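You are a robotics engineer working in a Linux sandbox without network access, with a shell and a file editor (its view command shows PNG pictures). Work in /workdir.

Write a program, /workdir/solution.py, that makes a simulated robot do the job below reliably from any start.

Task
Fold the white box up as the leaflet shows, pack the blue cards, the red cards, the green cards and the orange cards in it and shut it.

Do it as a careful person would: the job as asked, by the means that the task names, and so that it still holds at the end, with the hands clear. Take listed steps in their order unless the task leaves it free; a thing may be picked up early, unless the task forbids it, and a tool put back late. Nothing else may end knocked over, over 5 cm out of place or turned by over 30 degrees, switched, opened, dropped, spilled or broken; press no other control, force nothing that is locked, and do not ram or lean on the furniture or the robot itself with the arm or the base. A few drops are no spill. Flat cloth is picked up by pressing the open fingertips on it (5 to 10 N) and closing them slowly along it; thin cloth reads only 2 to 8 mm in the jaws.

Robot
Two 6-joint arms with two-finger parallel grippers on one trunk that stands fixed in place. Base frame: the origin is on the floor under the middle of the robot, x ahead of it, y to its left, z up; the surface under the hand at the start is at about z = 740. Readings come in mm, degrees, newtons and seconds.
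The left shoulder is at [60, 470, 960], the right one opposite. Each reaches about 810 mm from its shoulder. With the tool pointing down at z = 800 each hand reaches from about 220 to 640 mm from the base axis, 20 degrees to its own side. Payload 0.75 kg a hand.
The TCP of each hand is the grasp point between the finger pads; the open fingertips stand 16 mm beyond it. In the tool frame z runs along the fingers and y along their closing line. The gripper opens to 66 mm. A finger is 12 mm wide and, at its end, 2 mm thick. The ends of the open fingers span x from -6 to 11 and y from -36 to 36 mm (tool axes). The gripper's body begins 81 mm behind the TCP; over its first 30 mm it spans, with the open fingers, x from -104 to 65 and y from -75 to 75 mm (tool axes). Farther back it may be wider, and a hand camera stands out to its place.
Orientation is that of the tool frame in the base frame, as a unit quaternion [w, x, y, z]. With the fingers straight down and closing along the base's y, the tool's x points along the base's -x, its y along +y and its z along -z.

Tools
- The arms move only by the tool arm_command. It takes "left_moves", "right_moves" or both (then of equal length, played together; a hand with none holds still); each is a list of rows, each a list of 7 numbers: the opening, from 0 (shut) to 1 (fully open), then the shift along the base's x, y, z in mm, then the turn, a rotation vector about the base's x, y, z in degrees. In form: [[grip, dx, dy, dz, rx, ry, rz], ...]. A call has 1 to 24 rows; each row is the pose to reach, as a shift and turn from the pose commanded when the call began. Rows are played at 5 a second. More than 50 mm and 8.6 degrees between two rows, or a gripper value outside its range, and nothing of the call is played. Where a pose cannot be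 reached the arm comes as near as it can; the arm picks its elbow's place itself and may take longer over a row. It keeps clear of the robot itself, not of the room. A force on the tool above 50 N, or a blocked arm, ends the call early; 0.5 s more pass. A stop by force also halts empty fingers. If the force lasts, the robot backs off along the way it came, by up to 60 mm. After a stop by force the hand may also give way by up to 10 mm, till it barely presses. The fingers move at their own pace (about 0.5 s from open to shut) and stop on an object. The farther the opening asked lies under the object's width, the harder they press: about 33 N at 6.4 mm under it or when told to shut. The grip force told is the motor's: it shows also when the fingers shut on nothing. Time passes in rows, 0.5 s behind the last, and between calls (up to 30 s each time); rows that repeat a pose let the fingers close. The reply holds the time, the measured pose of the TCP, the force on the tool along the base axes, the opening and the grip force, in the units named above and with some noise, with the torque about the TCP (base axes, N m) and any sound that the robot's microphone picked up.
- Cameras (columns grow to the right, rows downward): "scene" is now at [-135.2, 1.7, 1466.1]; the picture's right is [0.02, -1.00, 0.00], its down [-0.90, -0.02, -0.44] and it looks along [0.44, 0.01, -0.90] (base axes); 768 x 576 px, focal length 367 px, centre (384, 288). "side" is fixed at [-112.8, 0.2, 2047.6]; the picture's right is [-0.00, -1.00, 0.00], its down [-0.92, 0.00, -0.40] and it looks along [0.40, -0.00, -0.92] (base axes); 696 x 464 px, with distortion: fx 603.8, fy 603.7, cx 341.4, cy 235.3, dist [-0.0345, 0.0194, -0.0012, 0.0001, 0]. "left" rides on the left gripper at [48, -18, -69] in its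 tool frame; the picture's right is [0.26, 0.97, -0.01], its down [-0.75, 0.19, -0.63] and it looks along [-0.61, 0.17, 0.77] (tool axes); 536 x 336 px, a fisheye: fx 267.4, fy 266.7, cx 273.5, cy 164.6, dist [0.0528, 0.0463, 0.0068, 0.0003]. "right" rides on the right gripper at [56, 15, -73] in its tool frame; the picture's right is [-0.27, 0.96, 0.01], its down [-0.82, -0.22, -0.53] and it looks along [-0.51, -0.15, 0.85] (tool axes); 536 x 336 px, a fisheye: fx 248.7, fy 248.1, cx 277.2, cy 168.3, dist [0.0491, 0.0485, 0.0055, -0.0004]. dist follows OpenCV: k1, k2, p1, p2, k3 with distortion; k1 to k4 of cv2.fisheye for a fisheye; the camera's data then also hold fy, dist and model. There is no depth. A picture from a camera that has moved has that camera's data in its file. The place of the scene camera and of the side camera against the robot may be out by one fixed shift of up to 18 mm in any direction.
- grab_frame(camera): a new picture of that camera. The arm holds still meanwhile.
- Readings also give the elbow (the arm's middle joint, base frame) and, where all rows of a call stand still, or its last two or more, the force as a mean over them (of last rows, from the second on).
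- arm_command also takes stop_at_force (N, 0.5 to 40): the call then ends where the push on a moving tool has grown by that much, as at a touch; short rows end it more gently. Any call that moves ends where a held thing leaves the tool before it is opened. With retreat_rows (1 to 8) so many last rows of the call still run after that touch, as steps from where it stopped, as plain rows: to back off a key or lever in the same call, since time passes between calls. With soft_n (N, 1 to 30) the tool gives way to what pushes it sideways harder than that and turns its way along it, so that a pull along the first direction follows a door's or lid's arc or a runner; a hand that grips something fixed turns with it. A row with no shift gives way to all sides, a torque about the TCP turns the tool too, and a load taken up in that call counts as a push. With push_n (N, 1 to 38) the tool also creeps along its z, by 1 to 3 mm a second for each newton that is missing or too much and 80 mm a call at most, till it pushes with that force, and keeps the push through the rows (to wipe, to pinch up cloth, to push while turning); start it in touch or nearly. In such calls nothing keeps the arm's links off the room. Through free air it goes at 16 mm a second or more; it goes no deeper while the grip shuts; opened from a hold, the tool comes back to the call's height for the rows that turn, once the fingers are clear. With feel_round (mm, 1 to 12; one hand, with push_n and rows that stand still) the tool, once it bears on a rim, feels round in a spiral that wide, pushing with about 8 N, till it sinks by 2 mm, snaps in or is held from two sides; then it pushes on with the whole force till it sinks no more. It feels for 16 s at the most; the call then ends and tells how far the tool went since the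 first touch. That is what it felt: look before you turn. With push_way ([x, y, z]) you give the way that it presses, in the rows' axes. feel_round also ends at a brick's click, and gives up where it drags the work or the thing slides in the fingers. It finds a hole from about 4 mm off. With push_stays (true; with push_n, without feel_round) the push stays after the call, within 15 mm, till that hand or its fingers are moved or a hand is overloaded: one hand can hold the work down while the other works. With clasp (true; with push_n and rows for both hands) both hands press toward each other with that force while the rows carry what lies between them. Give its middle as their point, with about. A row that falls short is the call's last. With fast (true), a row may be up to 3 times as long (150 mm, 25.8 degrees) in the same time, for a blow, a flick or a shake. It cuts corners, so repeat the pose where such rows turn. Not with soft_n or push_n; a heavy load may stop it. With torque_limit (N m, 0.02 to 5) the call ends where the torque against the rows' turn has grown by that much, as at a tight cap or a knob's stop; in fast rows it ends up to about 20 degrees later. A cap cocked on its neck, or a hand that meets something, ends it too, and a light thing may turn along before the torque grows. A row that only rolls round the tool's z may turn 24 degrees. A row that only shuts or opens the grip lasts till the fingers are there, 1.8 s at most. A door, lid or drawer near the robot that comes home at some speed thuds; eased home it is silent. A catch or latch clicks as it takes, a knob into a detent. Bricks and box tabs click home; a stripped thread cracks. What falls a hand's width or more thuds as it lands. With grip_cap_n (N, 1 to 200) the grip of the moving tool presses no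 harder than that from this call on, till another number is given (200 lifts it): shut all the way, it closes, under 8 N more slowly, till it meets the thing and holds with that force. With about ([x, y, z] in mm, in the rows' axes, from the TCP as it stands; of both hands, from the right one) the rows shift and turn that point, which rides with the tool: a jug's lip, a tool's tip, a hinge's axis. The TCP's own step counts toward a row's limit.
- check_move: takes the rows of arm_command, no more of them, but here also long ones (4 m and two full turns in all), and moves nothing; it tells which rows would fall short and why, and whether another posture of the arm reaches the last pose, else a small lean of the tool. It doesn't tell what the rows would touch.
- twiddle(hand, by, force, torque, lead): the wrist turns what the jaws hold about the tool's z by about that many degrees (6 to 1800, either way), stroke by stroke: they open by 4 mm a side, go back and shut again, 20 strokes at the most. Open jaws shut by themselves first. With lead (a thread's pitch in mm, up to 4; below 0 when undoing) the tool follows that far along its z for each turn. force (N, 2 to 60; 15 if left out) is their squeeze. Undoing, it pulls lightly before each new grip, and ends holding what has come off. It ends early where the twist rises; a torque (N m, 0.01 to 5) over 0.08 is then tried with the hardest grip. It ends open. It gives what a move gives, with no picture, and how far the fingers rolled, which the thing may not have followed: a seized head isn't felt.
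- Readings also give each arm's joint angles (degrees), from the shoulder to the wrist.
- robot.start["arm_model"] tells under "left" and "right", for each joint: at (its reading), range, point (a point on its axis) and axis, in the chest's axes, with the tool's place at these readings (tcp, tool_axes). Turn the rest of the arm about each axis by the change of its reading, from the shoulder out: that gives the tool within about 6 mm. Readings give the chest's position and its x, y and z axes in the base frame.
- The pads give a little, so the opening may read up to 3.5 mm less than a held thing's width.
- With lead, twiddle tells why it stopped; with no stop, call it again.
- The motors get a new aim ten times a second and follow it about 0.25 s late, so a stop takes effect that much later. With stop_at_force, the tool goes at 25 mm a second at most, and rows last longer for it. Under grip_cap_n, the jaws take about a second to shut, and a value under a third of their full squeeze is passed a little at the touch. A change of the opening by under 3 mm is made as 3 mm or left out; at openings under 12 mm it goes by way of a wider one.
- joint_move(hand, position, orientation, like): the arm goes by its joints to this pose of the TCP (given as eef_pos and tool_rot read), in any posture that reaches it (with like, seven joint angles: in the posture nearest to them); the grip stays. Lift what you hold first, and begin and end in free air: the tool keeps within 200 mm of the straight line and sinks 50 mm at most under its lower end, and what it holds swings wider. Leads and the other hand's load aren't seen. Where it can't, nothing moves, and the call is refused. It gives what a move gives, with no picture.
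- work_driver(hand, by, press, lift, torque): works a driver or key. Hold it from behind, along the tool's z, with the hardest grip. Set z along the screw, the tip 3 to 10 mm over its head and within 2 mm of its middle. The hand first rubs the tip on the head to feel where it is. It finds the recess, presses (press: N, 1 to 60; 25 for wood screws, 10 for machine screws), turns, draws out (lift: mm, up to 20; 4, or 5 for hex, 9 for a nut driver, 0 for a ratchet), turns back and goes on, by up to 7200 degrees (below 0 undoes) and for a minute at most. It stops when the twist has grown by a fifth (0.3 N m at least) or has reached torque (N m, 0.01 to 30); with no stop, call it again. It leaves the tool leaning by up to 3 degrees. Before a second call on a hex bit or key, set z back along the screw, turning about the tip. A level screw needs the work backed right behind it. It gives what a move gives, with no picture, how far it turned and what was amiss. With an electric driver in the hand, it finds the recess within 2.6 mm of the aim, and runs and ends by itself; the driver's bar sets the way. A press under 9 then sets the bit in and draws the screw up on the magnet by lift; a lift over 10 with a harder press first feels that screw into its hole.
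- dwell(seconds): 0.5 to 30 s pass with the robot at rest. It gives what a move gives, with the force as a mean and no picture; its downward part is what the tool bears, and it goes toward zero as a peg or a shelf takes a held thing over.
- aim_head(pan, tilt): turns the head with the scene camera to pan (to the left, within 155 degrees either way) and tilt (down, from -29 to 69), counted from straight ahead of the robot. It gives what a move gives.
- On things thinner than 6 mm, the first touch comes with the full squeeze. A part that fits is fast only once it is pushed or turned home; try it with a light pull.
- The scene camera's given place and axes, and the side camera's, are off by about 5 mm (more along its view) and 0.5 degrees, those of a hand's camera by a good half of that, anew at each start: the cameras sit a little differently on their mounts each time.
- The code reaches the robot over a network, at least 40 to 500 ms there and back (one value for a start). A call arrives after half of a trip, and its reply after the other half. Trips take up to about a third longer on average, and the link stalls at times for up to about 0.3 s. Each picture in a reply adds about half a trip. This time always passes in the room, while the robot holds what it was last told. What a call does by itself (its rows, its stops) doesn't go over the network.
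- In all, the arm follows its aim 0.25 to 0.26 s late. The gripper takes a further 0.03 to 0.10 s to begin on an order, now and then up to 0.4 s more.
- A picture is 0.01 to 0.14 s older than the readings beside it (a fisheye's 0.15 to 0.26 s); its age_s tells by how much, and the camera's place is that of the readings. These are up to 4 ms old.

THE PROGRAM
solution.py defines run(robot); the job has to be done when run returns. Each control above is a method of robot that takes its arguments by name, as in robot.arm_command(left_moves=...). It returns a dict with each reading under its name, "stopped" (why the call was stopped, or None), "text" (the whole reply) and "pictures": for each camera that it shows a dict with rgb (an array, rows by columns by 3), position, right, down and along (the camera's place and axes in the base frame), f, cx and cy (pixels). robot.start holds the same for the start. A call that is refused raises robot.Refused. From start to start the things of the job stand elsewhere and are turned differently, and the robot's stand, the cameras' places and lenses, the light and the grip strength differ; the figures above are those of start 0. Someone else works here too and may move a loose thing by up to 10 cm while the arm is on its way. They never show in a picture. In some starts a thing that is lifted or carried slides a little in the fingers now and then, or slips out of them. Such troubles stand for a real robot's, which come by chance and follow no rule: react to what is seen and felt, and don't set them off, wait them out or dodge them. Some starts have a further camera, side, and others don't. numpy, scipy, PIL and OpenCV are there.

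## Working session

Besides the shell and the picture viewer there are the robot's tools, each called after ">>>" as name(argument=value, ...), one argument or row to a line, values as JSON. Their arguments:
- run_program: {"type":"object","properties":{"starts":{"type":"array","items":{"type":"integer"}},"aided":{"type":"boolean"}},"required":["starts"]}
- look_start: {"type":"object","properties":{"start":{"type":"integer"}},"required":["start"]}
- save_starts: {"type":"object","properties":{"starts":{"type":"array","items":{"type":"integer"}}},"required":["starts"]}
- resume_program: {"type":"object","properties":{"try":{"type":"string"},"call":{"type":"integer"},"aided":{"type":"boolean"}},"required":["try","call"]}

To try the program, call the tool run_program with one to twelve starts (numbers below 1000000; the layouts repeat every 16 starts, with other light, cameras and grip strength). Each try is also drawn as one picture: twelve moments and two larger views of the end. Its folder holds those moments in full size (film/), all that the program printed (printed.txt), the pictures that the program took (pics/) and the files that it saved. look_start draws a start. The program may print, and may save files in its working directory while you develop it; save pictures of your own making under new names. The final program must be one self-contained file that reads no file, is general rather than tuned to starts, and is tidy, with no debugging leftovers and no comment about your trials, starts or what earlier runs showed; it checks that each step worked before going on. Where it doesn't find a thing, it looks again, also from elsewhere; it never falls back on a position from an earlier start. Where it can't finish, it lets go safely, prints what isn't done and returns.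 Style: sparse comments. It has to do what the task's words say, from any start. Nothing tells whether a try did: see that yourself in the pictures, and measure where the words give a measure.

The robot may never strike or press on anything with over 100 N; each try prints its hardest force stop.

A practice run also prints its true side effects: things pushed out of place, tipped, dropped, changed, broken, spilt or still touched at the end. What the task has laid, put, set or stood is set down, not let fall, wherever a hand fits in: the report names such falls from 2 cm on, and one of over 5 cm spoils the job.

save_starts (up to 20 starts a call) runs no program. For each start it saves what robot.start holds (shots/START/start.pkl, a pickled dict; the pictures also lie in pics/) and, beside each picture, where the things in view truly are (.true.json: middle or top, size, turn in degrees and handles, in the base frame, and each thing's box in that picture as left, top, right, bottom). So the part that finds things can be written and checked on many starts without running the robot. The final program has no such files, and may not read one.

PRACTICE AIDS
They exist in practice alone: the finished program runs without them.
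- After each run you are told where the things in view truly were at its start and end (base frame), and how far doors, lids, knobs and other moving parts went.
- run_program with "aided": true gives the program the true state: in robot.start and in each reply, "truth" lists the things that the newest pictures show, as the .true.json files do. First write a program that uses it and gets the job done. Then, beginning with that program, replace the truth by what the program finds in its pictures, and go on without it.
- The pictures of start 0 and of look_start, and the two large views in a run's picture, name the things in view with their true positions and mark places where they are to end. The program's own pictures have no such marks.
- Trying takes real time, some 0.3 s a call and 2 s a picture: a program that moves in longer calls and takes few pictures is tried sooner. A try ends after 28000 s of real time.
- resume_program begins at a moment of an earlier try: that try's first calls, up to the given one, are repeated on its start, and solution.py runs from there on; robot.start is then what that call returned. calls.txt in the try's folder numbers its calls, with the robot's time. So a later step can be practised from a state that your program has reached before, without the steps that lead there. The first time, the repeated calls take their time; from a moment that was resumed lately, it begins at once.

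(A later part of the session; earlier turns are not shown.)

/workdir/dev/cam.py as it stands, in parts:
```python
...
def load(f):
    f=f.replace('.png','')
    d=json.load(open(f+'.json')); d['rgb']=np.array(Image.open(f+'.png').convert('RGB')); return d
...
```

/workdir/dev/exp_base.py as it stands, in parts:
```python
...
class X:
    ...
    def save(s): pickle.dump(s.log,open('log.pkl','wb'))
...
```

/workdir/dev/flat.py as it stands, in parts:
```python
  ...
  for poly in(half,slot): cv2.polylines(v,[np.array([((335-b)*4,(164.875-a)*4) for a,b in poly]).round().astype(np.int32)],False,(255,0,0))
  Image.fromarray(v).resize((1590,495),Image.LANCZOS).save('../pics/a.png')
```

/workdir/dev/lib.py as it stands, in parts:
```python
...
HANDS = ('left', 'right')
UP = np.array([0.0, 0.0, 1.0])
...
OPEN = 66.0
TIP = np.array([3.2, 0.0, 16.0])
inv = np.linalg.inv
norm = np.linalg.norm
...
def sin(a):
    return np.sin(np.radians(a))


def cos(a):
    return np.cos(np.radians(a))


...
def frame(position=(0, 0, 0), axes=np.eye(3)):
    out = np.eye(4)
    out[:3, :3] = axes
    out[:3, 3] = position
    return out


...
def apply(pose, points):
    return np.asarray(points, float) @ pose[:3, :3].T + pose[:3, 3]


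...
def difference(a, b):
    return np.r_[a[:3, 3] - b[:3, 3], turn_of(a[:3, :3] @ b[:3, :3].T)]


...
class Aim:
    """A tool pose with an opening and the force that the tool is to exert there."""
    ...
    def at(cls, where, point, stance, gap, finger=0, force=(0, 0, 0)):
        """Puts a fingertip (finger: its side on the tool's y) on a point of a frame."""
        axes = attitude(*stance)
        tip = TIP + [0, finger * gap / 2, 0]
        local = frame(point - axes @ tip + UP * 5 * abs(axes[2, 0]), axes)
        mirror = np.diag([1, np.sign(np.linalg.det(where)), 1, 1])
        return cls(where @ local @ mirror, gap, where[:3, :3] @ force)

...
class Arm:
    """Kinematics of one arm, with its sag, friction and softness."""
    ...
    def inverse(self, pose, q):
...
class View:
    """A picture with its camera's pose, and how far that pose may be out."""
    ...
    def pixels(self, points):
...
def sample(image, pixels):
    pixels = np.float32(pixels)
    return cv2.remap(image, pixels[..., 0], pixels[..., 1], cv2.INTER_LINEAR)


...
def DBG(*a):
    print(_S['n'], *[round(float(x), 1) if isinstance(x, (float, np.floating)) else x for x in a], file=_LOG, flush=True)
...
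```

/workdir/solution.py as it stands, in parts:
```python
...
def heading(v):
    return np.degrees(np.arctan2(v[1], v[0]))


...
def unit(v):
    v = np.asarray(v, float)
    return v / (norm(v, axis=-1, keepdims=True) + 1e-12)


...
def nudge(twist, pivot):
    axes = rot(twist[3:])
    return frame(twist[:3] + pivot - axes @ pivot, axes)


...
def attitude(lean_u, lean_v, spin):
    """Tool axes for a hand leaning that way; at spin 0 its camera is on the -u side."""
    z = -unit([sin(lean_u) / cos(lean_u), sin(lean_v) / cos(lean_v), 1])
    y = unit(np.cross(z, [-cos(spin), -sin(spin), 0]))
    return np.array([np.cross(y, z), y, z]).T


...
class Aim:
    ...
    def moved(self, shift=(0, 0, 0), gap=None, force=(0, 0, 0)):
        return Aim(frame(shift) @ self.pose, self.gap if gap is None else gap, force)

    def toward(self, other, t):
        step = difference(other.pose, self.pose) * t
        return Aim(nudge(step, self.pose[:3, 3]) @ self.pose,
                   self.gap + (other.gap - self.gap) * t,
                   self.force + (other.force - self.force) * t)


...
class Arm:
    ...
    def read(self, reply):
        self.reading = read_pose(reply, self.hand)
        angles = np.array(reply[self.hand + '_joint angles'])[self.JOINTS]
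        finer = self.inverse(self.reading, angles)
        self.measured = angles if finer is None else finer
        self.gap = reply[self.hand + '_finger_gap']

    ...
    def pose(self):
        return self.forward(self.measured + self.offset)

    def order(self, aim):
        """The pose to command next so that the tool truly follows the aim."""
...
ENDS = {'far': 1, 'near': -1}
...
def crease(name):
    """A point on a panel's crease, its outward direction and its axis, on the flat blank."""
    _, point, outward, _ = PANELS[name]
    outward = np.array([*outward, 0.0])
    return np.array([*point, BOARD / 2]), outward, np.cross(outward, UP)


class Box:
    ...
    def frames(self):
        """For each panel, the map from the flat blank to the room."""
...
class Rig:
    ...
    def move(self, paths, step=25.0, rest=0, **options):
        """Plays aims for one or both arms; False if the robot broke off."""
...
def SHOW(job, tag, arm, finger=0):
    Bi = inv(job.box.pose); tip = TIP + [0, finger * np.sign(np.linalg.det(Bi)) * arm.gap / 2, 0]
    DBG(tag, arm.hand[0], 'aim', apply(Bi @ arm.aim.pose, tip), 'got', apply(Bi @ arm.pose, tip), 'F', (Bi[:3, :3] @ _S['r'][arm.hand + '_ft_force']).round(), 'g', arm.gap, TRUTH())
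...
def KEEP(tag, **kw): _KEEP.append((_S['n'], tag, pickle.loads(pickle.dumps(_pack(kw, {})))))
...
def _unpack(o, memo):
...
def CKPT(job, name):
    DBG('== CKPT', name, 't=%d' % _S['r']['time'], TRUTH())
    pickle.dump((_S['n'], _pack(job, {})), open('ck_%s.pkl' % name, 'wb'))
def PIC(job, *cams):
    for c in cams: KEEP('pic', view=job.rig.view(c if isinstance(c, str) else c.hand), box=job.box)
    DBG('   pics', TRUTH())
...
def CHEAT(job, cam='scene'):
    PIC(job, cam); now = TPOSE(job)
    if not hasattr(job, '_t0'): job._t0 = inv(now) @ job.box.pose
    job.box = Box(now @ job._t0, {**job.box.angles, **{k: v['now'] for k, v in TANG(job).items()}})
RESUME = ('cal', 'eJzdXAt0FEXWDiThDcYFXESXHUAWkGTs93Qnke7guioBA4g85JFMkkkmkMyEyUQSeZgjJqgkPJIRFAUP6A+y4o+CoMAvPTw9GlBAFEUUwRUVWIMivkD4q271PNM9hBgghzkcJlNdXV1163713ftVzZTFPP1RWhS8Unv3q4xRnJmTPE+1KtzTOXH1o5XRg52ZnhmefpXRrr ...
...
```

View /workdir/pics/a.png

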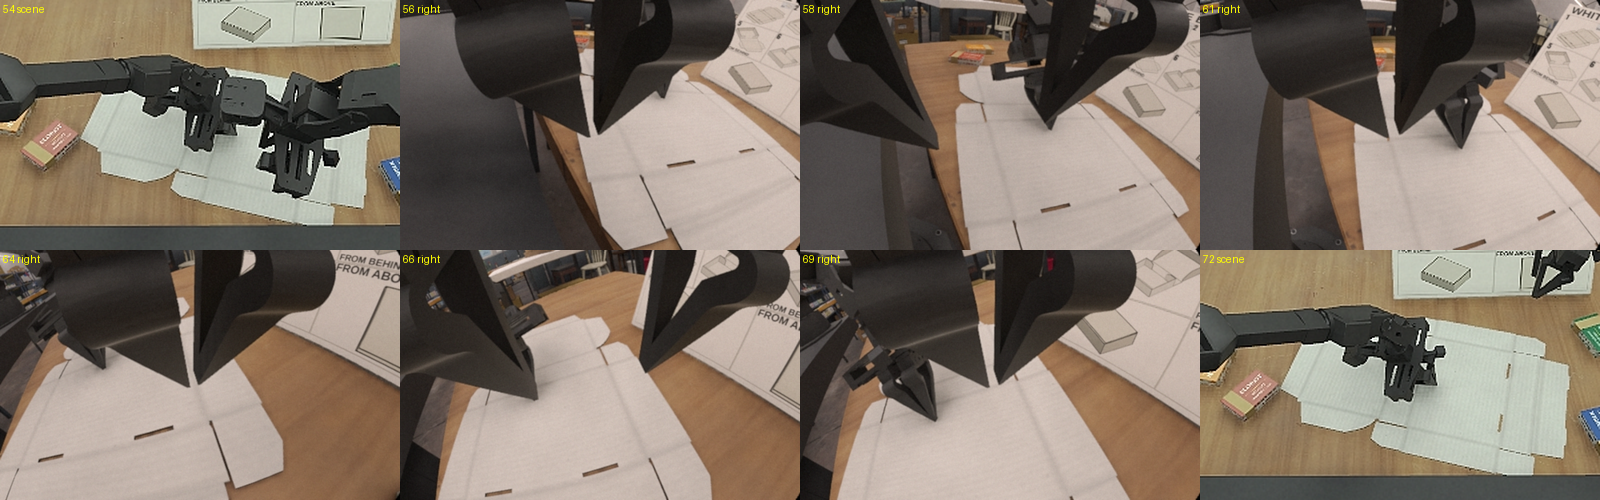

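```bash
cd /workdir
cat > dev/e5.py <<'E'
def main(job, resumed):
    rig = job.rig; rng = np.random.default_rng(0); I = np.eye(4); out = []
    L, R = rig.arms['left'], rig.arms['right']
    rows = lambda arm, aims: [[a.gap / OPEN, *difference(a.pose, arm.command).tolist()] for a in aims]
    def ok(arm, a):
        q = arm.inverse(a.pose, arm.q)
        return q is not None and (q > arm.limits[:, 0] + 8).all() and (q < arm.limits[:, 1] - 8).all() and q[4] > 15
    raw = rig.robot._r
    while len(out) < 60:
        st = (rng.uniform(-30, 10), rng.uniform(-35, 0), rng.choice([0, 90, 90, 45, 135, -45])); y = rng.uniform(-250, 0); z = rng.uniform(700, 790); g = rng.choice([0, 30, 66])
        aims = [Aim.at(I, (310, y, 880), st, g)] + [Aim.at(I, (x, y, z), st, g) for x in np.linspace(310, 178, 23)]
        if all(ok(R, a) for a in aims[::11]): out.append(('body', st, g, [a.pose for a in aims], raw.check_move(right_moves=rows(R, aims))['text']))
    while len(out) < 360:
        sl = (rng.uniform(-25, 10), rng.uniform(0, 40), rng.uniform(-180, 90)); sr = (rng.uniform(-25, 15), rng.uniform(-40, 0), rng.uniform(-90, 180))
        gl, gr = rng.choice([0, 66], 2); a = rng.uniform(-180, 0); dz = rng.uniform(-50, 50); c = np.array([420, -30, 780])
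        d = np.array([cos(a), sin(a), 0])
        la = Aim.at(I, c, sl, gl); end = c + d * rng.uniform(0, 140) + dz * UP
        ra = [Aim.at(I, end + [0, -s, 0], sr, gr) for s in np.linspace(220, -56, 24)]
        if ok(L, la) and all(ok(R, a) for a in ra[::11]):
            out.append(('hands', (sl, sr), (gl, gr), [la.pose] + [a.pose for a in ra], raw.check_move(left_moves=rows(L, [la] * 24), right_moves=rows(R, ra))['text']))
    pickle.dump(out, open('probe.pkl', 'wb'))
    for o in out[:3] + out[60:63]: DBG(o[-1][:700])
E
./build e5 006:cal
```

```text
resume runs/006_start0 call 35
```

>>> resume_program(
  try="006_start0",
  call=35,
  aided=true,
)

```text
start 0: the program ran to its end; ended at 108 s after 360 calls; force stops 0; side effects: none; picture: runs/013_start0/film.png
truly, at the start (base frame, mm): white box middle [396.0, -119.0, 742.0], turned -13.0 degrees; blue cards middle [296.0, -354.0, 750.0], turned 15.0 degrees; white box inside top [396.0, -117.0, 743.0], turned -13.0 degrees; red cards middle [373.0, 264.0, 750.0], turned -36.0 degrees; green cards middle [515.0, -391.0, 750.0], turned -160.0 degrees; orange cards middle [445.0, 348.0, 750.0], turned 169.0 degrees; white box right front ear middle [498.0, -254.0, 742.0], turned to -0.0 degrees (shut 90.0, open 0.0); white box wall top middle [365.0, -250.0, 742.0], turned to -0.0 degrees (shut 90.0, open 0.0); white box inner wall middle [358.0, -276.0, 742.0], turned to -0.0 degrees (shut 90.0, open 0.0); white box front wall middle [371.0, -222.0, 742.0], turned to -0.0 degrees (shut 90.0, open 0.0); white box left lid wing middle [327.0, 114.0, 742.0], turned to 0.0 degrees (shut 90.0, open 0.0); white box left back ear middle [293.0, 14.0, 742.0], turned to 0.0 degrees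 (shut 90.0, open 0.0); white box right side middle [523.0, -149.0, 742.0], turned to 0.0 degrees (shut 90.0, open 0.0); white box lid middle [444.0, 83.0, 742.0], turned to 0.0 degrees (shut 90.0, open 0.0); white box back wall middle [420.0, -16.0, 742.0], turned to -0.0 degrees (shut 90.0, open 0.0); white box lid flap middle [466.0, 177.0, 742.0], turned to 0.0 degrees (shut 90.0, open 0.0)
truly, at the end (base frame, mm): white box middle [396.0, -119.0, 742.0], turned -13.0 degrees; blue cards middle [296.0, -354.0, 750.0], turned 15.0 degrees; white box inside top [396.0, -117.0, 743.0], turned -13.0 degrees; red cards middle [373.0, 264.0, 750.0], turned -36.0 degrees; green cards middle [515.0, -391.0, 750.0], turned -160.0 degrees; orange cards middle [445.0, 348.0, 750.0], turned 169.0 degrees; white box inner wall middle [358.0, -276.0, 742.0], turned to -0.0 degrees (shut 90.0, open 0.0); white box wall top middle [365.0, -250.0, 742.0], turned to -0.0 degrees (shut 90.0, open 0.0); white box left front ear middle [243.0, -193.0, 742.0], turned to -0.0 degrees (shut 90.0, open 0.0); white box front wall middle [371.0, -222.0, 742.0], turned to -0.0 degrees (shut 90.0, open 0.0); white box right front ear middle [498.0, -254.0, 742.0], turned to -0.0 degrees (shut 90.0, open 0.0); white box left lid wing middle [327.0, 114.0, 742.0], turned to 0.0 degrees (shut 90.0, open 0.0); white box left side middle [268.0, -89.0, 742.0], turned to 0.0 degrees (shut 90.0, open 0.0); white box lid flap middle [466.0, 177.0, 742.0], turned to 0.0 degrees (shut 90.0, open 0.0); white box right side middle [523.0, -149.0, 742.0], turned to 0.0 degrees (shut 90.0, open 0.0); white box lid middle [444.0, 83.0, 742.0], turned to 0.0 degrees (shut 90.0, open 0.0)
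truly, parts that move: white box right front ear turns from 90 (shut) to 0 (open) degrees: -0 at the start, -0 to -0 on the way, -0 at the end; white box wall top turns from 90 (shut) to 0 (open) degrees: -0 at the start, -0 to -0 on the way, -0 at the end; white box inner wall turns from 90 (shut) to 0 (open) degrees: -0 at the start, -0 to -0 on the way, -0 at the end; white box front wall turns from 90 (shut) to 0 (open) degrees: -0 at the start, -0 to -0 on the way, -0 at the end; white box left lid wing turns from 90 (shut) to 0 (open) degrees: 0 at the start, 0 to 0 on the way, 0 at the end; white box left back ear turns from 90 (shut) to 0 (open) degrees: 0 at the start, 0 to 0 on the way, 0 at the end; white box right side turns from 90 (shut) to 0 (open) degrees: 0 at the start, 0 to 0 on the way, 0 at the end; white box lid turns from 90 (shut) to 0 (open) degrees: 0 at the start, 0 to 0 on the way, 0 at the end
```

```bash
cd /workdir && ./lg | cut -c1-600
```

```text
runs/013_start0 22:32
35 right hand would fall short: row 17, 18, 19, 20, 21, 22, 23, 24 (row 17: the arm would meet the robot's body; short by 3.0 mm and 0.0 degrees; no clear posture reaches the last pose from here)
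35 right hand would fall short: row 15, 16, 17, 18, 19, 20, 21, 22, 23, 24 (row 15: the arm would meet the robot's body; short by 4.0 mm and 0.0 degrees; no clear posture reaches the last pose from here)
35 right hand would fall short: row 9, 10, 11, 12, 13, 14, 15, 16, 17, 18, 19, 20, 21, 22, 23, 24 (row 9: the arm would meet the robot's body; short by 5.0 mm and 0.0 degrees; no clear posture reaches the last pose from here)
35 every row is in reach
35 right hand would fall short: row 20, 21, 22, 23, 24 (row 20: the arm would meet the other arm; short by 3.0 mm and 0.0 degrees; another posture of the arm reaches the last pose)
35 every row is in reach
```

```bash
cd /workdir/dev && cat > t2.py <<'E'
from lib import *
import re, collections
out=pickle.load(open('../runs/013_start0/probe.pkl','rb'))
print(collections.Counter((o[0],tuple(re.findall(r'\(row \d+: ([^;]*);',o[-1]))) for o in out))
B=[]
for k,st,g,P,t in out:
    m=re.search(r'\(row (\d+): ([^;]*); short by ([\d.]+)',t)
    if k=='body' and m and 'body' in m[2]:
        p=apply(P[int(m[1])-1],TIP); B.append((p[2],p[0]+float(m[3]),*st,g,min(apply(P[int(m[1])-1],[[x,s*(g/2+2),16] for x in(-2,8) for s in (1,-1)])[:,0])+float(m[3])))
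B=np.array(sorted(B)); print(B[::2].round().astype(int))
E
python3 t2.py
```

```text
Counter({('hands', ('the arm would meet the other arm',)): 155, ('hands', ()): 144, ('body', ("the arm would meet the robot's body",)): 60, ('hands', ('joint 6 at its end (1 is at the shoulder)',)): 1})
[[701 296 -27  -4  90  66 265]
 [705 276  -2  -2 135   0 271]
 [711 301 -29 -15  90   0 299]
 [715 244   7 -30  90  30 227]
 [718 242   7 -20  90  66 207]
 [726 288 -20  -4  90   0 286]
 [732 233   3  -8   0  66 228]
 [734 293 -13  -6 135  30 278]
 [739 253   0 -18  90  30 236]
 [741 255  -1 -32  90  30 238]
 [745 252   0 -14  90   0 250]
 [751 198   5  -7   0  30 193]
 [752 232   6 -15  90   0 230]
 [754 207  -3 -15   0  30 202]
 [756 300 -30 -10  90  66 269]
 [759 268 -15   0 135  66 240]
 [766 228   4 -26  45   0 223]
 [766 238  -1 -10 -45  66 210]
 [767 243  -3 -12  90   0 241]
 [768 232   2 -12  45  66 204]
 [769 222   7 -18  45  66 195]
 [770 243  -5 -34 -45  66 218]
 [772 251 -13  -4 -45   0 246]
 [774 238   0  -5  90   0 236]
 [775 259 -23  -1   0  66 255]
 [776 219   6 -33  45  66 194]
 [779 247 -10  -9  45  66 219]
 [779 218   7 -31  45   0 213]
 [785 223   7 -14 -45  66 195]
 [789 220   7  -1 -45   0 215]]
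```

```bash
cd /workdir/dev && cat > t2.py <<'E'
from lib import *
import re
out=pickle.load(open('../runs/013_start0/probe.pkl','rb'))
st=pickle.load(open('../shots/0/start.pkl','rb')); A={h:Arm(st,h) for h in HANDS}
print(apply(inv(A['left'].tool),A['left'].points))
H=[];Bd=[]
for k,s,g,P,t in out:
    m=re.search(r'\(row (\d+): ([^;]*); short by ([\d.]+)',t)
    if m and 'joint' in m[2]: continue
    if k=='hands':
        if m:
            i=int(m[1])
            if i==1: continue
            H.append((P[0],frame([0,float(m[3]),0])@P[i],*g,1))
        else: H.append((P[0],P[-1],*g,0))
    else: Bd.append((frame([float(m[3]),0,0])@P[int(m[1])-1],g))
PL,PR,GL,GR,hit=map(np.array,zip(*H)); PB,GB=map(np.array,zip(*Bd))
# x,y,z,r ; kinds: f follows finger (pair), p pair, c camera side, s single
S0=[('f',3,1,12,6),('f',3,8,-20,14),('f',3,18,-50,22),('f',0,20,-80,26),('p',0,45,-100,30),('p',0,15,-130,35),('s',0,0,-170,35),('s',0,0,-205,38),('p',-80,10,-100,28),('s',-45,0,-115,30),('c',52,16,-71,22),('c',40,16,-90,18)]
def sph(x,g,side):
    C=[];R=[]
    for (k,*_),p in zip(S0,x[:4*len(S0)].reshape(-1,4)):
        for s in ((1,-1) if k in 'fp' else (side,) if k=='c' else (1,)):
            C.append(np.c_[0*g+p[0],s*(p[1]+(g/2 if k=='f' else 0*g)),0*g+p[2]]);R.append(p[3])
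    return np.stack(C,1),np.array(R)
W=lambda P,C:np.einsum('nij,nkj->nki',P[:,:3,:3],C)+P[:,None,:3,3]
def dist(x):
    a,r=sph(x,GL,-1);b,_=sph(x,GR,1)
    d=(norm(W(PL,a)[:,:,None]-W(PR,b)[:,None],axis=3)-r[:,None]-r).min((1,2))
    c=W(PB,sph(x,GB,1)[0]); e=np.stack([c[...,0]-x[-2],c[...,2]-x[-1]],-1)
    return d,(norm(np.maximum(e,0),axis=2)+np.minimum(e.max(2),0)-r).min(1)
x0=np.r_[np.ravel([s[1:] for s in S0]),170,860].astype(float)
def res(x):
    d,b=dist(x); return np.r_[np.where(hit,d,np.minimum(d,0))/2,b/2,(x-x0)[:-2]/12]
best=None
for k in range(4):
    r=least_squares(res,x0+np.random.default_rng(k).normal(0,4*(k>0),len(x0)),loss='soft_l1',diff_step=1e-3,max_nfev=40)
    if best is None or r.cost<best.cost: best=r
x=best.x;d,b=dist(x);print(x[:-2].reshape(-1,4).round(),x[-2:]);print(np.percentile(d[hit>0],[0,5,25,50,75,95,100]),d[hit==0].min(),np.percentile(b,[0,5,25,50,75,95,100]))
E
time python3 t2.py
```

```text
[[ 286.5  397.2  100.2]
 [ 287.2  398.2   52.2]
 [ 175.4  243.  -186.4]
 [  58.4   81.  -195.3]
 [  -0.1   -0.1 -199.8]
 [   0.     0.   -95. ]]
[[  -8.   12.    6.    7.]
 [   5.   -9.  -41.    5.]
 [  16.   17.  -67.    5.]
 [ -10.   14.  -66.    4.]
 [  -1.   57.  -97.    8.]
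 [   3.   15. -134.    6.]
 [  -7.   -1. -154.   32.]
 [  -3.   -0. -205.   33.]
 [ -80.   10. -100.   -8.]
 [ -75.   -1.  -87.   15.]
 [  46.    7. -100.    5.]
 [  27.   30. -104.    9.]] [188.4 861. ]
[-14.9  -8.2  -1.8   0.    4.1  12.8  23.3] -8.002707702218057 [-12.4  -9.5  -3.   -0.1   2.9  15.6  20.2]
real	0m34.887s
user	0m42.501s
sys	0m5.179s
```

```bash
cd /workdir/dev
cat > t3.py <<'E'
from lib import *
from PIL import Image
ims=[]
for s in range(16):
    st=pickle.load(open(f'../shots/{s}/start.pkl','rb'))
    v=View(st['pictures']['side'])
    x,y=np.mgrid[900:140:-3.2,620:-620:-3.2]; g=np.dstack([x,y,0*x+740])
    im=sample(v.rgb,v.pixels(g)).astype(np.uint8).copy()
    for X in (300,400,500,600,700): cv2.line(im,(0,int((900-X)/3.2)),(400,int((900-X)/3.2)),(255,0,0) if X==600 else (0,90,255),1)
    cv2.line(im,(194,0),(194,300),(0,90,255),1); cv2.putText(im,str(s),(3,18),0,.6,(255,255,0),2)
    ims.append(im)
Image.fromarray(np.vstack([np.hstack(ims[k:k+4]) for k in range(0,16,4)])).save('../pics/a.png')
E
python3 t3.py
```

```text
(no output)
```

View /workdir/pics/a.png

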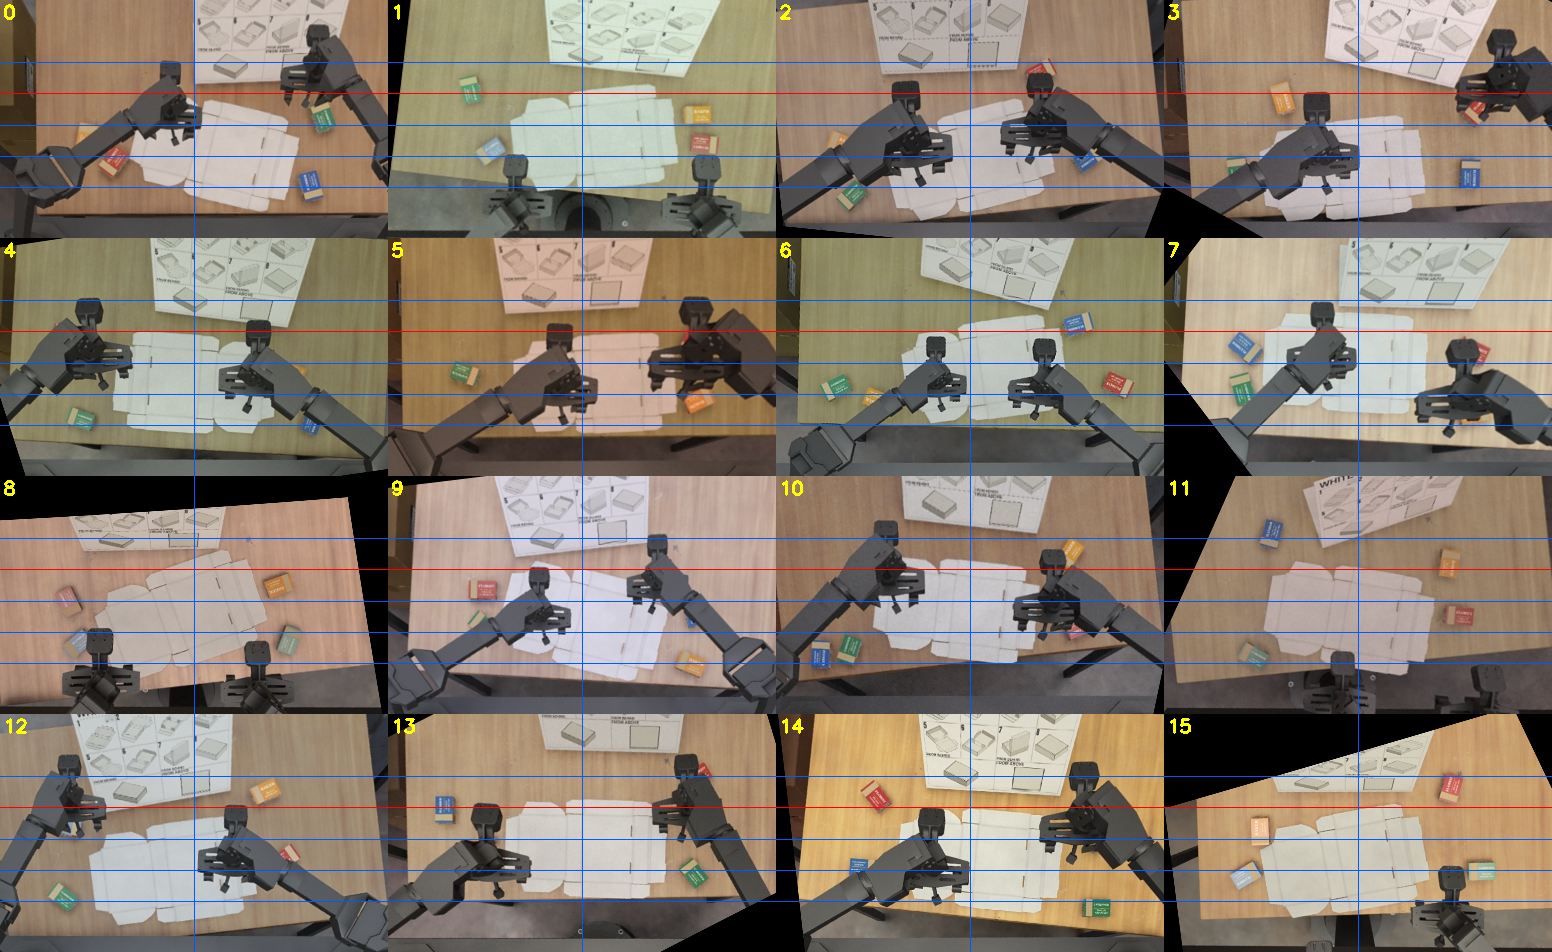

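```bash
cd /workdir
cat > dry <<'E'
#!/usr/bin/env python3
# kinematic dry run of the dev build: prints calls with tight reach/limits/clearance
import sys,os,pickle,inspect,numpy as np
os.chdir('/tmp'); G={'__name__':'sol'}; exec(compile(open('/workdir/solution.py').read(),'solution.py','exec'),G); globals().update({k:v for k,v in G.items() if k[:2]!='__'})
from scipy.spatial import cKDTree
def boxpts(x,y,z):
    g=np.array(np.meshgrid(*[np.linspace(a,b,2+int(abs(b-a)/14)) for a,b in (x,y,z)])).reshape(3,-1).T
    return g[((g==g.min(0))|(g==g.max(0))).any(1)]
BODY=np.vstack([boxpts((-30,50),(-68,68),(-111,-81)),boxpts((-35,35),(-36,36),(-235,-111)),boxpts((-104,-30),(-25,25),(-135,-75))])
def cloud(arm,pose,gap):
    f=[[3.2+sx*(5+.21*d),s*(gap/2+t*(2+.45*d)),16-d] for d in range(0,81,10) for s in(1,-1) for sx in(1,-1) for t in(0,1)]
    c=np.array([52,-17*arm.side,-71])+boxpts((-13,13),(-13,13),(-13,13))
    return apply(pose,np.vstack([f,c,BODY]))
NF=72
job=_unpack(pickle.loads(zlib.decompress(base64.b64decode(RESUME[1])))[1],{'spy':None}); rig=job.rig
rec={h:[] for h in HANDS}; order=Arm.order
def o2(s,aim):
    p=order(s,aim); rec[s.hand].append((aim,p,s.q)); return p
Arm.order=o2
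class Fake:
    t=0;n=0
    def arm_command(s,**kw):
        n=max(map(len,rec.values())); s.t+=n*.2+.8; s.n+=1; w=dict(reach=0,lim=999,trunk=999,hands=999,low=999,j5=999,row=0)
        for h in HANDS:
            if h+'_moves' in kw:
                m=np.diff(np.array([[0]*7]+kw[h+'_moves']),axis=0); w['row']=max(w['row'],norm(m[:,1:4],axis=1).max())
        for k in range(n):
            C=[]
            for h,a in rig.arms.items():
                aim,p,q=rec[h][k] if rec[h] else (a.aim,a.command,a.q); C.append((cloud(a,aim.pose,aim.gap),cloud(a,p,aim.gap)))
                if not rec[h]: continue
                w['reach']=max(w['reach'],*[norm(apply(x,[0,0,-200])-a.points[1]) for x in(p,aim.pose)])
                w['lim']=min(w['lim'],(q-a.limits[:,0])[[0,1,3,4,5]].min(),(a.limits[:,1]-q).min()); w['j5']=min(w['j5'],q[4])
                w['trunk']=min(w['trunk'],*[np.maximum(c[:,0]-187,c[:,2]-860).min() for c in C[-1]]); w['low']=min(w['low'],C[-1][0][NF:,2].min()-job.box.pose[2,3])
            w['hands']=min(w['hands'],*[cKDTree(C[0][j]).query(C[1][j])[0].min() for j in(0,1)])
        bad={k:int(v) for k,v in w.items() if {'reach':v>578,'lim':v<8,'trunk':v<10,'hands':v<18,'low':v<40,'j5':v<15,'row':v>47}[k]}
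        if bad or len(sys.argv)>1: print(s.n,[h[0] for h in HANDS if rec[h]],'>'.join('%s:%d'%(f.function,f.lineno-f.frame.f_code.co_firstlineno) for f in inspect.stack()[2:-1][::-1]),bad)
        for r in rec.values(): r.clear()
        return dict(stopped=None,text='')
    def __getattr__(s,n): return lambda **k:dict(stopped=None,text='')
rig.robot=Fake()
def take(r):
    for a in rig.arms.values(): a.measured=a.q-a.offset; a.gap=a.aim.gap
    return r
rig.take=take
for k in 'DBG SHOW CKPT PIC KEEP CHEAT'.split(): G[k]=lambda *a,**k:None
G['DRY']=True
if 'dry_patch' in G: G['dry_patch'](job)
main(job,RESUME[0]); print('dry ok: %d moves, %d s'%(rig.robot.n,rig.robot.t))
E
chmod +x dry
cat > dev/prim.py <<'E'
DRY = False
def spot(job, name, angle, r, along=0, off=-1.5, others={}):
    fr = Box(np.eye(4), {**job.box.angles, **others, name: angle}).frames()[name]
    p, o, a = crease(name)
    return apply(fr, p + r * o + along * abs(a) + off * UP), fr[:3, :3] @ o, fr[:3, 2]
def over(job, W, aim, h=85):
    z = job.box.pose[2, 3] + h + 16
    return [W.aim.moved(), W.aim.moved(max(0, z - W.aim.pose[2, 3]) * UP), aim.moved(max(0, z - aim.pose[2, 3]) * UP), aim]
def up(job, *arms, h=85): job.rig.move({a: over(job, a, a.aim, h)[:2] for a in arms})
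def hold(job, arm, point, stance, force=25):
    job.rig.move({arm: over(job, arm, job.aim((*point, 14), stance, 0))})
    job.rig.move({arm: [job.aim((*point, 3), stance, 0), job.aim((*point, 3), stance, 0, force=-force * UP)]}, step=6)
def lean(job, arm, force): return arm.aim.moved(force=job.box.pose[:3, :3] @ force)
def drag(job, x, y):
    rig = job.rig; B = job.box.pose
    goal = nudge(np.r_[x - B[0, 3], y - B[1, 3], 0, 0, 0, -heading(B[:, 0])], B[:3, 3]) @ B
    pts = {job.lid_arm: ((-40, 200), (-15, 15, -45)), job.front_arm: ((-40, -105), (-15, -15, 45))}
    rig.move({a: over(job, a, job.aim((*p, 14), s, 0)) for a, (p, s) in pts.items()})
    paths = {}
    for a, (p, s) in pts.items():
        a0, a1 = job.aim((*p, 3), s, 0), Aim.at(goal, (*p, 3), s, 0); f = 4 * unit(a1.pose[:3, 3] - a0.pose[:3, 3]) - 12 * UP
        paths[a] = [a0, a0.moved(force=-12 * UP)] + [a0.toward(a1, t).moved(force=f) for t in np.linspace(0, 1, 14)] + [a1.moved(force=-12 * UP), a1]
    rig.move(paths, step=15); up(job, *pts)
    job.box = Box(goal, job.box.angles)
def lift(job, name, W, H, ws, along, reach, top=35, N=22, down=6, gap=24):
    rig = job.rig
    p, o, _ = spot(job, name, 0, reach, along)
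    f = int(np.sign(attitude(*ws)[:, 1] @ o))
    at = lambda q, F=(0, 0, 0): job.aim(q, ws, gap, f, F)
    rig.move({W: over(job, W, at(p + 6 * o + 10 * UP))})
    path = [at(p + 5 * o, -4 * UP), at(p, -down * UP - 4 * o), at(p, -down * UP - N * o)]
    rig.move({W: path, H: [H.aim] * 5 + [lean(job, H, (N - 8) * o - 30 * UP)]}, step=4); SHOW(job, 'in', W, f)
    path = []
    for a in range(0, top + 1, 5):
        q, r, t = spot(job, name, a, reach, along); path.append(at(q, -N * r + np.interp(a, (0, 15, 30), (0, 4.5, 3)) * t))
    rig.move({W: path}, step=4); SHOW(job, 'lifted', W, f)
    rig.move({W: [at(q, -3 * r), at(spot(job, name, top - 12, reach + 2, along)[0]), at(spot(job, name, top - 15, reach + 12, along)[0]), at(p + 6 * o, -3 * UP)], H: [lean(job, H, -30 * UP)]}, step=8); SHOW(job, 'off', W, f)
    return at, f
def fold(job, name, W, H, ws, along, reach, top, **kw):
    at, f = lift(job, name, W, H, ws, along, reach, **kw)
    p, o, _ = spot(job, name, 0, reach, along)
    def arc(a, T=2):
        q, r, t = spot(job, name, a, reach if a < 80 else reach - 13, along)
        return at(q - 10 * UP * (a < 80), T * t - 3 * T * r * (a < 50))
    job.rig.move({W: [at(p, -3 * UP - 7 * o)] + [arc(a) for a in np.linspace(15, top, 9)]}, step=6); SHOW(job, 'folded', W, f)
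    job.rig.move({W: [arc(a, 0) for a in np.linspace(top, top / 2 - 12, 6)]}, step=10); SHOW(job, 'back', W, f)
    job.box.angles[name] = top / 2
def ear(job, end, which, W, ws, d=33):
    name, side = f'{end} {which} ear', f'{end} side'; s = ENDS[end]
    f = -s * int(np.sign(attitude(*ws)[0, 1]))
    def at(a, off, gap, sa=None, dd=d):
        q = spot(job, name, a, dd, s * 2, off, {side: sa or job.box.angles[side]})[0]
        return job.aim(q, ws, gap, f)
    job.rig.move({W: over(job, W, at(0, -28, 5))}); SHOW(job, 'ear0', W, f); PIC(job, W)
    job.rig.move({W: [at(0, -12, 5), at(30, -12, 15, 75), at(60, -10, 40, 75), at(90, -9, 60, 75)]}, step=8); SHOW(job, 'ear90', W, f); PIC(job, W)
    job.rig.move({W: [at(115, -8, 58, 75), at(140, -5, 40, 80)]}, step=8); SHOW(job, 'ear140', W, f)
    job.rig.move({W: [at(160, -2, 20, 85), at(175, -1.5, 5, 88)]}, step=5, rest=3); SHOW(job, 'pinch', W, f); PIC(job, W)
    job.rig.move({W: [at(160, -2, 22, 85), at(140, -5, 45, 80), at(115, -8, 58, 72), at(90, -9, 60, 68), at(70, -10, 60, 66)]}, step=8); SHOW(job, 'earback', W, f)
    job.box.angles[name] = 85
E
cat > dev/e4.py <<'E'
def main(job, resumed):
    rig = job.rig
    L, F = job.lid_arm, job.front_arm
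    CHEAT(job)
    drag(job, 415, -75); CHEAT(job); CKPT(job, 'placed')
    hold(job, L, (-30, -20), (-12, 30, -60))
    fold(job, 'far side', F, L, (-8, -33, 90), -20, 49.2, 135)
    up(job, F, L); CHEAT(job)
    rig.move({F: [job.aim((-100, -100, 90), (4, -25, 90), 24)]})
    hold(job, L, (30, 30), (0, 30, -90))
    fold(job, 'near side', F, L, (5, -25, 90), 30, 49.2, 135)
    up(job, F, L); CHEAT(job)
    rig.move({F: [job.aim((-100, -100, 90), (4, -25, 90), 24)]})
    hold(job, L, (0, 65), (-10, 25, -60), 15)
    CKPT(job, 'sides')
    if min(job.box.angles['near side'], job.box.angles['far side']) < 50: return
    ear(job, 'near', 'front', F, (-5, -15, 90))
    ear(job, 'far', 'front', F, (0, -25, 90))
    up(job, F)
    CHEAT(job); CKPT(job, 'fears')
E
./build e4 006:cal; ./dry
```

```text
resume runs/006_start0 call 35
1 ['l', 'r'] main:4>drag:4 {'j5': 11}
2 ['l', 'r'] main:4>drag:9 {'j5': 9}
3 ['l', 'r'] main:4>drag:9>up:0 {'j5': 13}
4 ['l'] main:5>hold:1 {'hands': 0}
5 ['l'] main:5>hold:2 {'hands': 17, 'low': 37}
6 ['r'] main:6>fold:1>lift:5 {'hands': 8, 'low': 35}
7 ['l', 'r'] main:6>fold:1>lift:7 {'hands': 1, 'low': 25}
8 ['r'] main:6>fold:1>lift:11 {'hands': 1, 'low': 25}
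9 ['l', 'r'] main:6>fold:1>lift:12 {'low': 25}
10 ['r'] main:6>fold:6 {'hands': 2, 'low': 25}
11 ['r'] main:6>fold:7 {'hands': 3}
12 ['l', 'r'] main:7>up:0 {'hands': 17, 'low': 37}
13 ['r'] main:8 {'hands': 0}
14 ['l'] main:9>hold:1 {'hands': 11}
15 ['l'] main:9>hold:2 {'low': 37}
17 ['l', 'r'] main:10>fold:1>lift:7 {'hands': 2, 'low': 37}
18 ['r'] main:10>fold:1>lift:11 {'hands': 1}
19 ['l', 'r'] main:10>fold:1>lift:12 {'hands': 13, 'low': 37}
20 ['r'] main:10>fold:6 {'hands': 2}
21 ['r'] main:10>fold:7 {'hands': 2}
22 ['l', 'r'] main:11>up:0 {'low': 37}
26 ['r'] main:16>ear:6 {'trunk': 3}
dry ok: 36 moves, 105 s
```

```bash
cd /workdir && sed -i 's/((-40, 200), (-15, 15, -45)), job.front_arm: ((-40, -105), (-15, -15, 45))/((-20, 180), (0, 0, -30)), job.front_arm: ((-20, -100), (0, 0, 30))/' dev/prim.py && cat > dev/e4.py <<'E'
def main(job, resumed):
    rig = job.rig
    L, F = job.lid_arm, job.front_arm
    CHEAT(job)
    drag(job, 415, -75); CHEAT(job); CKPT(job, 'placed')
    rig.move({F: [job.aim((150, -100, 90), (-8, -22, 90), 24)]})
    hold(job, L, (-45, -35), (-15, 30, 30))
    fold(job, 'far side', F, L, (-8, -24, 90), -55, 49.2, 135)
    up(job, F, L); CHEAT(job)
    rig.move({F: [job.aim((100, -150, 90), (0, -15, 90), 24), job.aim((-130, -100, 90), (5, -5, 90), 24)], L: [job.aim((-45, 100, 90), (0, 28, 30), 0)]})
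    hold(job, L, (55, 70), (0, 28, 30))
    fold(job, 'near side', F, L, (5, -20, 90), 50, 49.2, 135)
    up(job, F, L); CHEAT(job)
    rig.move({F: [job.aim((-130, -100, 90), (4, -5, 90), 24)]})
    hold(job, L, (0, 70), (-5, 20, 0), 15)
    CKPT(job, 'sides')
    if min(job.box.angles['near side'], job.box.angles['far side']) < 50: return
    ear(job, 'near', 'front', F, (0, -5, 90))
    ear(job, 'far', 'front', F, (0, -20, 90))
    up(job, F)
    CHEAT(job); CKPT(job, 'fears')
E
./build e4 006:cal; ./dry
```

```text
resume runs/006_start0 call 35
8 ['l', 'r'] main:7>fold:1>lift:7 {'low': 39}
9 ['r'] main:7>fold:1>lift:11 {'low': 39}
10 ['l', 'r'] main:7>fold:1>lift:12 {'low': 39}
11 ['r'] main:7>fold:6 {'low': 39}
dry ok: 37 moves, 107 s
```

>>> resume_program(
  try="006_start0",
  call=35,
  aided=true,
)

```text
start 0: the program ran to its end; ended at 135 s after 30 calls; force stops 0; side effects: cardbox is still touched; picture: runs/014_start0/film.png
truly, at the start (base frame, mm): white box middle [396.0, -119.0, 742.0], turned -13.0 degrees; blue cards middle [296.0, -354.0, 750.0], turned 15.0 degrees; white box inside top [396.0, -117.0, 743.0], turned -13.0 degrees; red cards middle [373.0, 264.0, 750.0], turned -36.0 degrees; green cards middle [515.0, -391.0, 750.0], turned -160.0 degrees; orange cards middle [445.0, 348.0, 750.0], turned 169.0 degrees; white box right front ear middle [498.0, -254.0, 742.0], turned to -0.0 degrees (shut 90.0, open 0.0); white box wall top middle [365.0, -250.0, 742.0], turned to -0.0 degrees (shut 90.0, open 0.0); white box inner wall middle [358.0, -276.0, 742.0], turned to -0.0 degrees (shut 90.0, open 0.0); white box front wall middle [371.0, -222.0, 742.0], turned to -0.0 degrees (shut 90.0, open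 0.0); white box left lid wing middle [327.0, 114.0, 742.0], turned to 0.0 degrees (shut 90.0, open 0.0); white box left back ear middle [293.0, 14.0, 742.0], turned to 0.0 degrees (shut 90.0, open 0.0); white box right side middle [523.0, -149.0, 742.0], turned to 0.0 degrees (shut 90.0, open 0.0); white box lid middle [444.0, 83.0, 742.0], turned to 0.0 degrees (shut 90.0, open 0.0); white box back wall middle [420.0, -16.0, 742.0], turned to -0.0 degrees (shut 90.0, open 0.0); white box lid flap middle [466.0, 177.0, 742.0], turned to 0.0 degrees (shut 90.0, open 0.0)
truly, at the end (base frame, mm): white box middle [413.0, -81.0, 742.0], turned -3.0 degrees; blue cards middle [296.0, -354.0, 750.0], turned 15.0 degrees; white box inside top [413.0, -79.0, 743.0], turned -3.0 degrees; red cards middle [374.0, 286.0, 750.0], turned -20.0 degrees; green cards middle [515.0, -391.0, 750.0], turned -160.0 degrees; orange cards middle [445.0, 348.0, 750.0], turned 169.0 degrees; white box back wall middle [418.0, 25.0, 742.0], turned to 0.0 degrees (shut 90.0, open 0.0); white box left front ear middle [277.0, -182.0, 742.0], turned to 0.0 degrees (shut 90.0, open 0.0); white box right back ear middle [548.0, 18.0, 742.0], turned to 0.1 degrees (shut 90.0, open 0.0); white box lid middle [422.0, 126.0, 742.0], turned to -0.0 degrees (shut 90.0, open 0.0); white box left back ear middle [287.0, 31.0, 742.0], turned to 0.1 degrees (shut 90.0, open 0.0); white box left side middle [282.0, -75.0, 742.0], turned to 0.0 degrees (shut 90.0, open 0.0); white box right side middle [544.0, -87.0, 742.0], turned to 0.1 degrees (shut 90.0, open 0.0); white box front wall middle [407.0, -187.0, 742.0], turned to 0.0 degrees (shut 90.0, open 0.0); white box wall top middle [406.0, -215.0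, 742.0], turned to 0.1 degrees (shut 90.0, open 0.0); white box inner wall middle [405.0, -243.0, 742.0], turned to -0.0 degrees (shut 90.0, open 0.0)
truly, parts that move: white box right front ear turns from 90 (shut) to 0 (open) degrees: -0 at the start, -0 to -0 on the way, 0 at the end; white box wall top turns from 90 (shut) to 0 (open) degrees: -0 at the start, -0 to 0.1 on the way, 0.1 at the end; white box inner wall turns from 90 (shut) to 0 (open) degrees: -0 at the start, -0 to -0 on the way, -0 at the end; white box front wall turns from 90 (shut) to 0 (open) degrees: -0 at the start, -0 to -0 on the way, 0 at the end; white box left lid wing turns from 90 (shut) to 0 (open) degrees: 0 at the start, 0 to 0.1 on the way, 0.1 at the end; white box left back ear turns from 90 (shut) to 0 (open) degrees: 0 at the start, 0 to 0.1 on the way, 0.1 at the end; white box right side turns from 90 (shut) to 0 (open) degrees: 0 at the start, 0 to 0.1 on the way, 0.1 at the end; white box lid turns from 90 (shut) to 0 (open) degrees: 0 at the start, -0.1 to 0 on the way, -0 at the end
```

```bash
cd /workdir && sed -i "s/'low':v<40/'low':v<30/" dry; ./lg | grep -v pics; ./m . 4 400 56-120
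```

```text
runs/014_start0 22:37
40 == CKPT placed t=68 | T [415, -82, 742] y-2 t0 
45 in r aim [155.1 -55.    1.9] got [140.8 -49.1   7.4] F [10. -3. 11.] g 22.8 | T [415, -82, 742] y-2 t0 
46 lifted r aim [147.5 -55.   30.5] got [ 98.5 -36.5   5.3] F [ 8.  4. -0.] g 23.7 | T [415, -82, 742] y-2 t0 
47 off r aim [162.1 -55.    2.1] got [161.7 -55.8   7.8] F [-3. -4. 14.] g 24.9 | T [415, -82, 742] y-2 t0 
48 folded r aim [ 82.1 -55.   30.2] got [ 77.8 -54.8  28.8] F [ 7.  3. -4.] g 24.3 | T [415, -82, 742] y-2 t0 
49 back r aim [135.8 -55.   33.2] got [134.9 -54.6  36.1] F [-6. -4.  2.] g 24.3 | T [415, -82, 742] y-2 t0 
56 in r aim [-155.8   50.     1.7] got [-93.9  34.1   5.3] F [-3. -4.  3.] g 24.3 | T [414, -82, 742] y-2 t0 
57 lifted r aim [-147.8   50.    30.2] got [-95.3  32.6  28.5] F [-0.  2. -4.] g 24.3 | T [412, -81, 742] y-2 t0 
58 off r aim [-161.4   50.     1.7] got [-163.8   49.     5.4] F [ -7. -12.  15.] g 23.4 | T [412, -81, 742] y-2 t0 
59 folded r aim [-82.1  50.   29.9] got [-80.1  48.3  30.4] F [-5. -4.  3.] g 24.3 | T [412, -81, 742] y-3 t0 
60 back r aim [-135.8   50.    32.9] got [-134.7   50.    34.1] F [ 4.  5. -3.] g 24.3 | T [412, -81, 742] y-3 t0 
65 == CKPT sides t=134 | T [413, -81, 742] y-3 t0 
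```

View /workdir/pics/a.png

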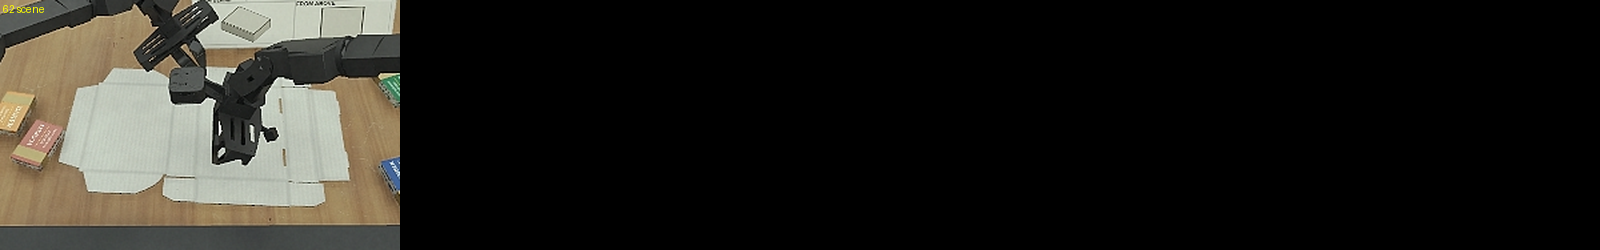

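```bash
cd /workdir && python3 - <<'E'
s=open('dev/prim.py').read()
s=s.replace("down=6, gap=24)","down=6, gap=64)").replace("at = lambda q, F=(0, 0, 0): job.aim(q, ws, gap, f, F)","at = lambda q, F=(0, 0, 0), gap=gap: job.aim(q, ws, gap, f, F)")
s=s.replace("T * t - 3 * T * r * (a < 50))","T * t - 3 * T * r * (a < 50), np.interp(a, (50, 135), (64, 24)))")
open('dev/prim.py','w').write(s)
s=open('dev/e4.py').read()
s=s.replace("(-8, -24, 90)","(6, -24, 90)").replace("(5, -20, 90)","(-6, -20, 90)").replace("    drag(job","    if resumed == 'cal': drag(job")
open('dev/e4.py','w').write(s)
E
./build e4 014:placed; ./dry
```

```text
resume runs/014_start0 call 40
15 ['l', 'r'] main:11>fold:1>lift:7 {'hands': 16}
16 ['r'] main:11>fold:1>lift:11 {'hands': 12}
24 ['r'] main:17>ear:6 {'trunk': 8}
dry ok: 34 moves, 93 s
```

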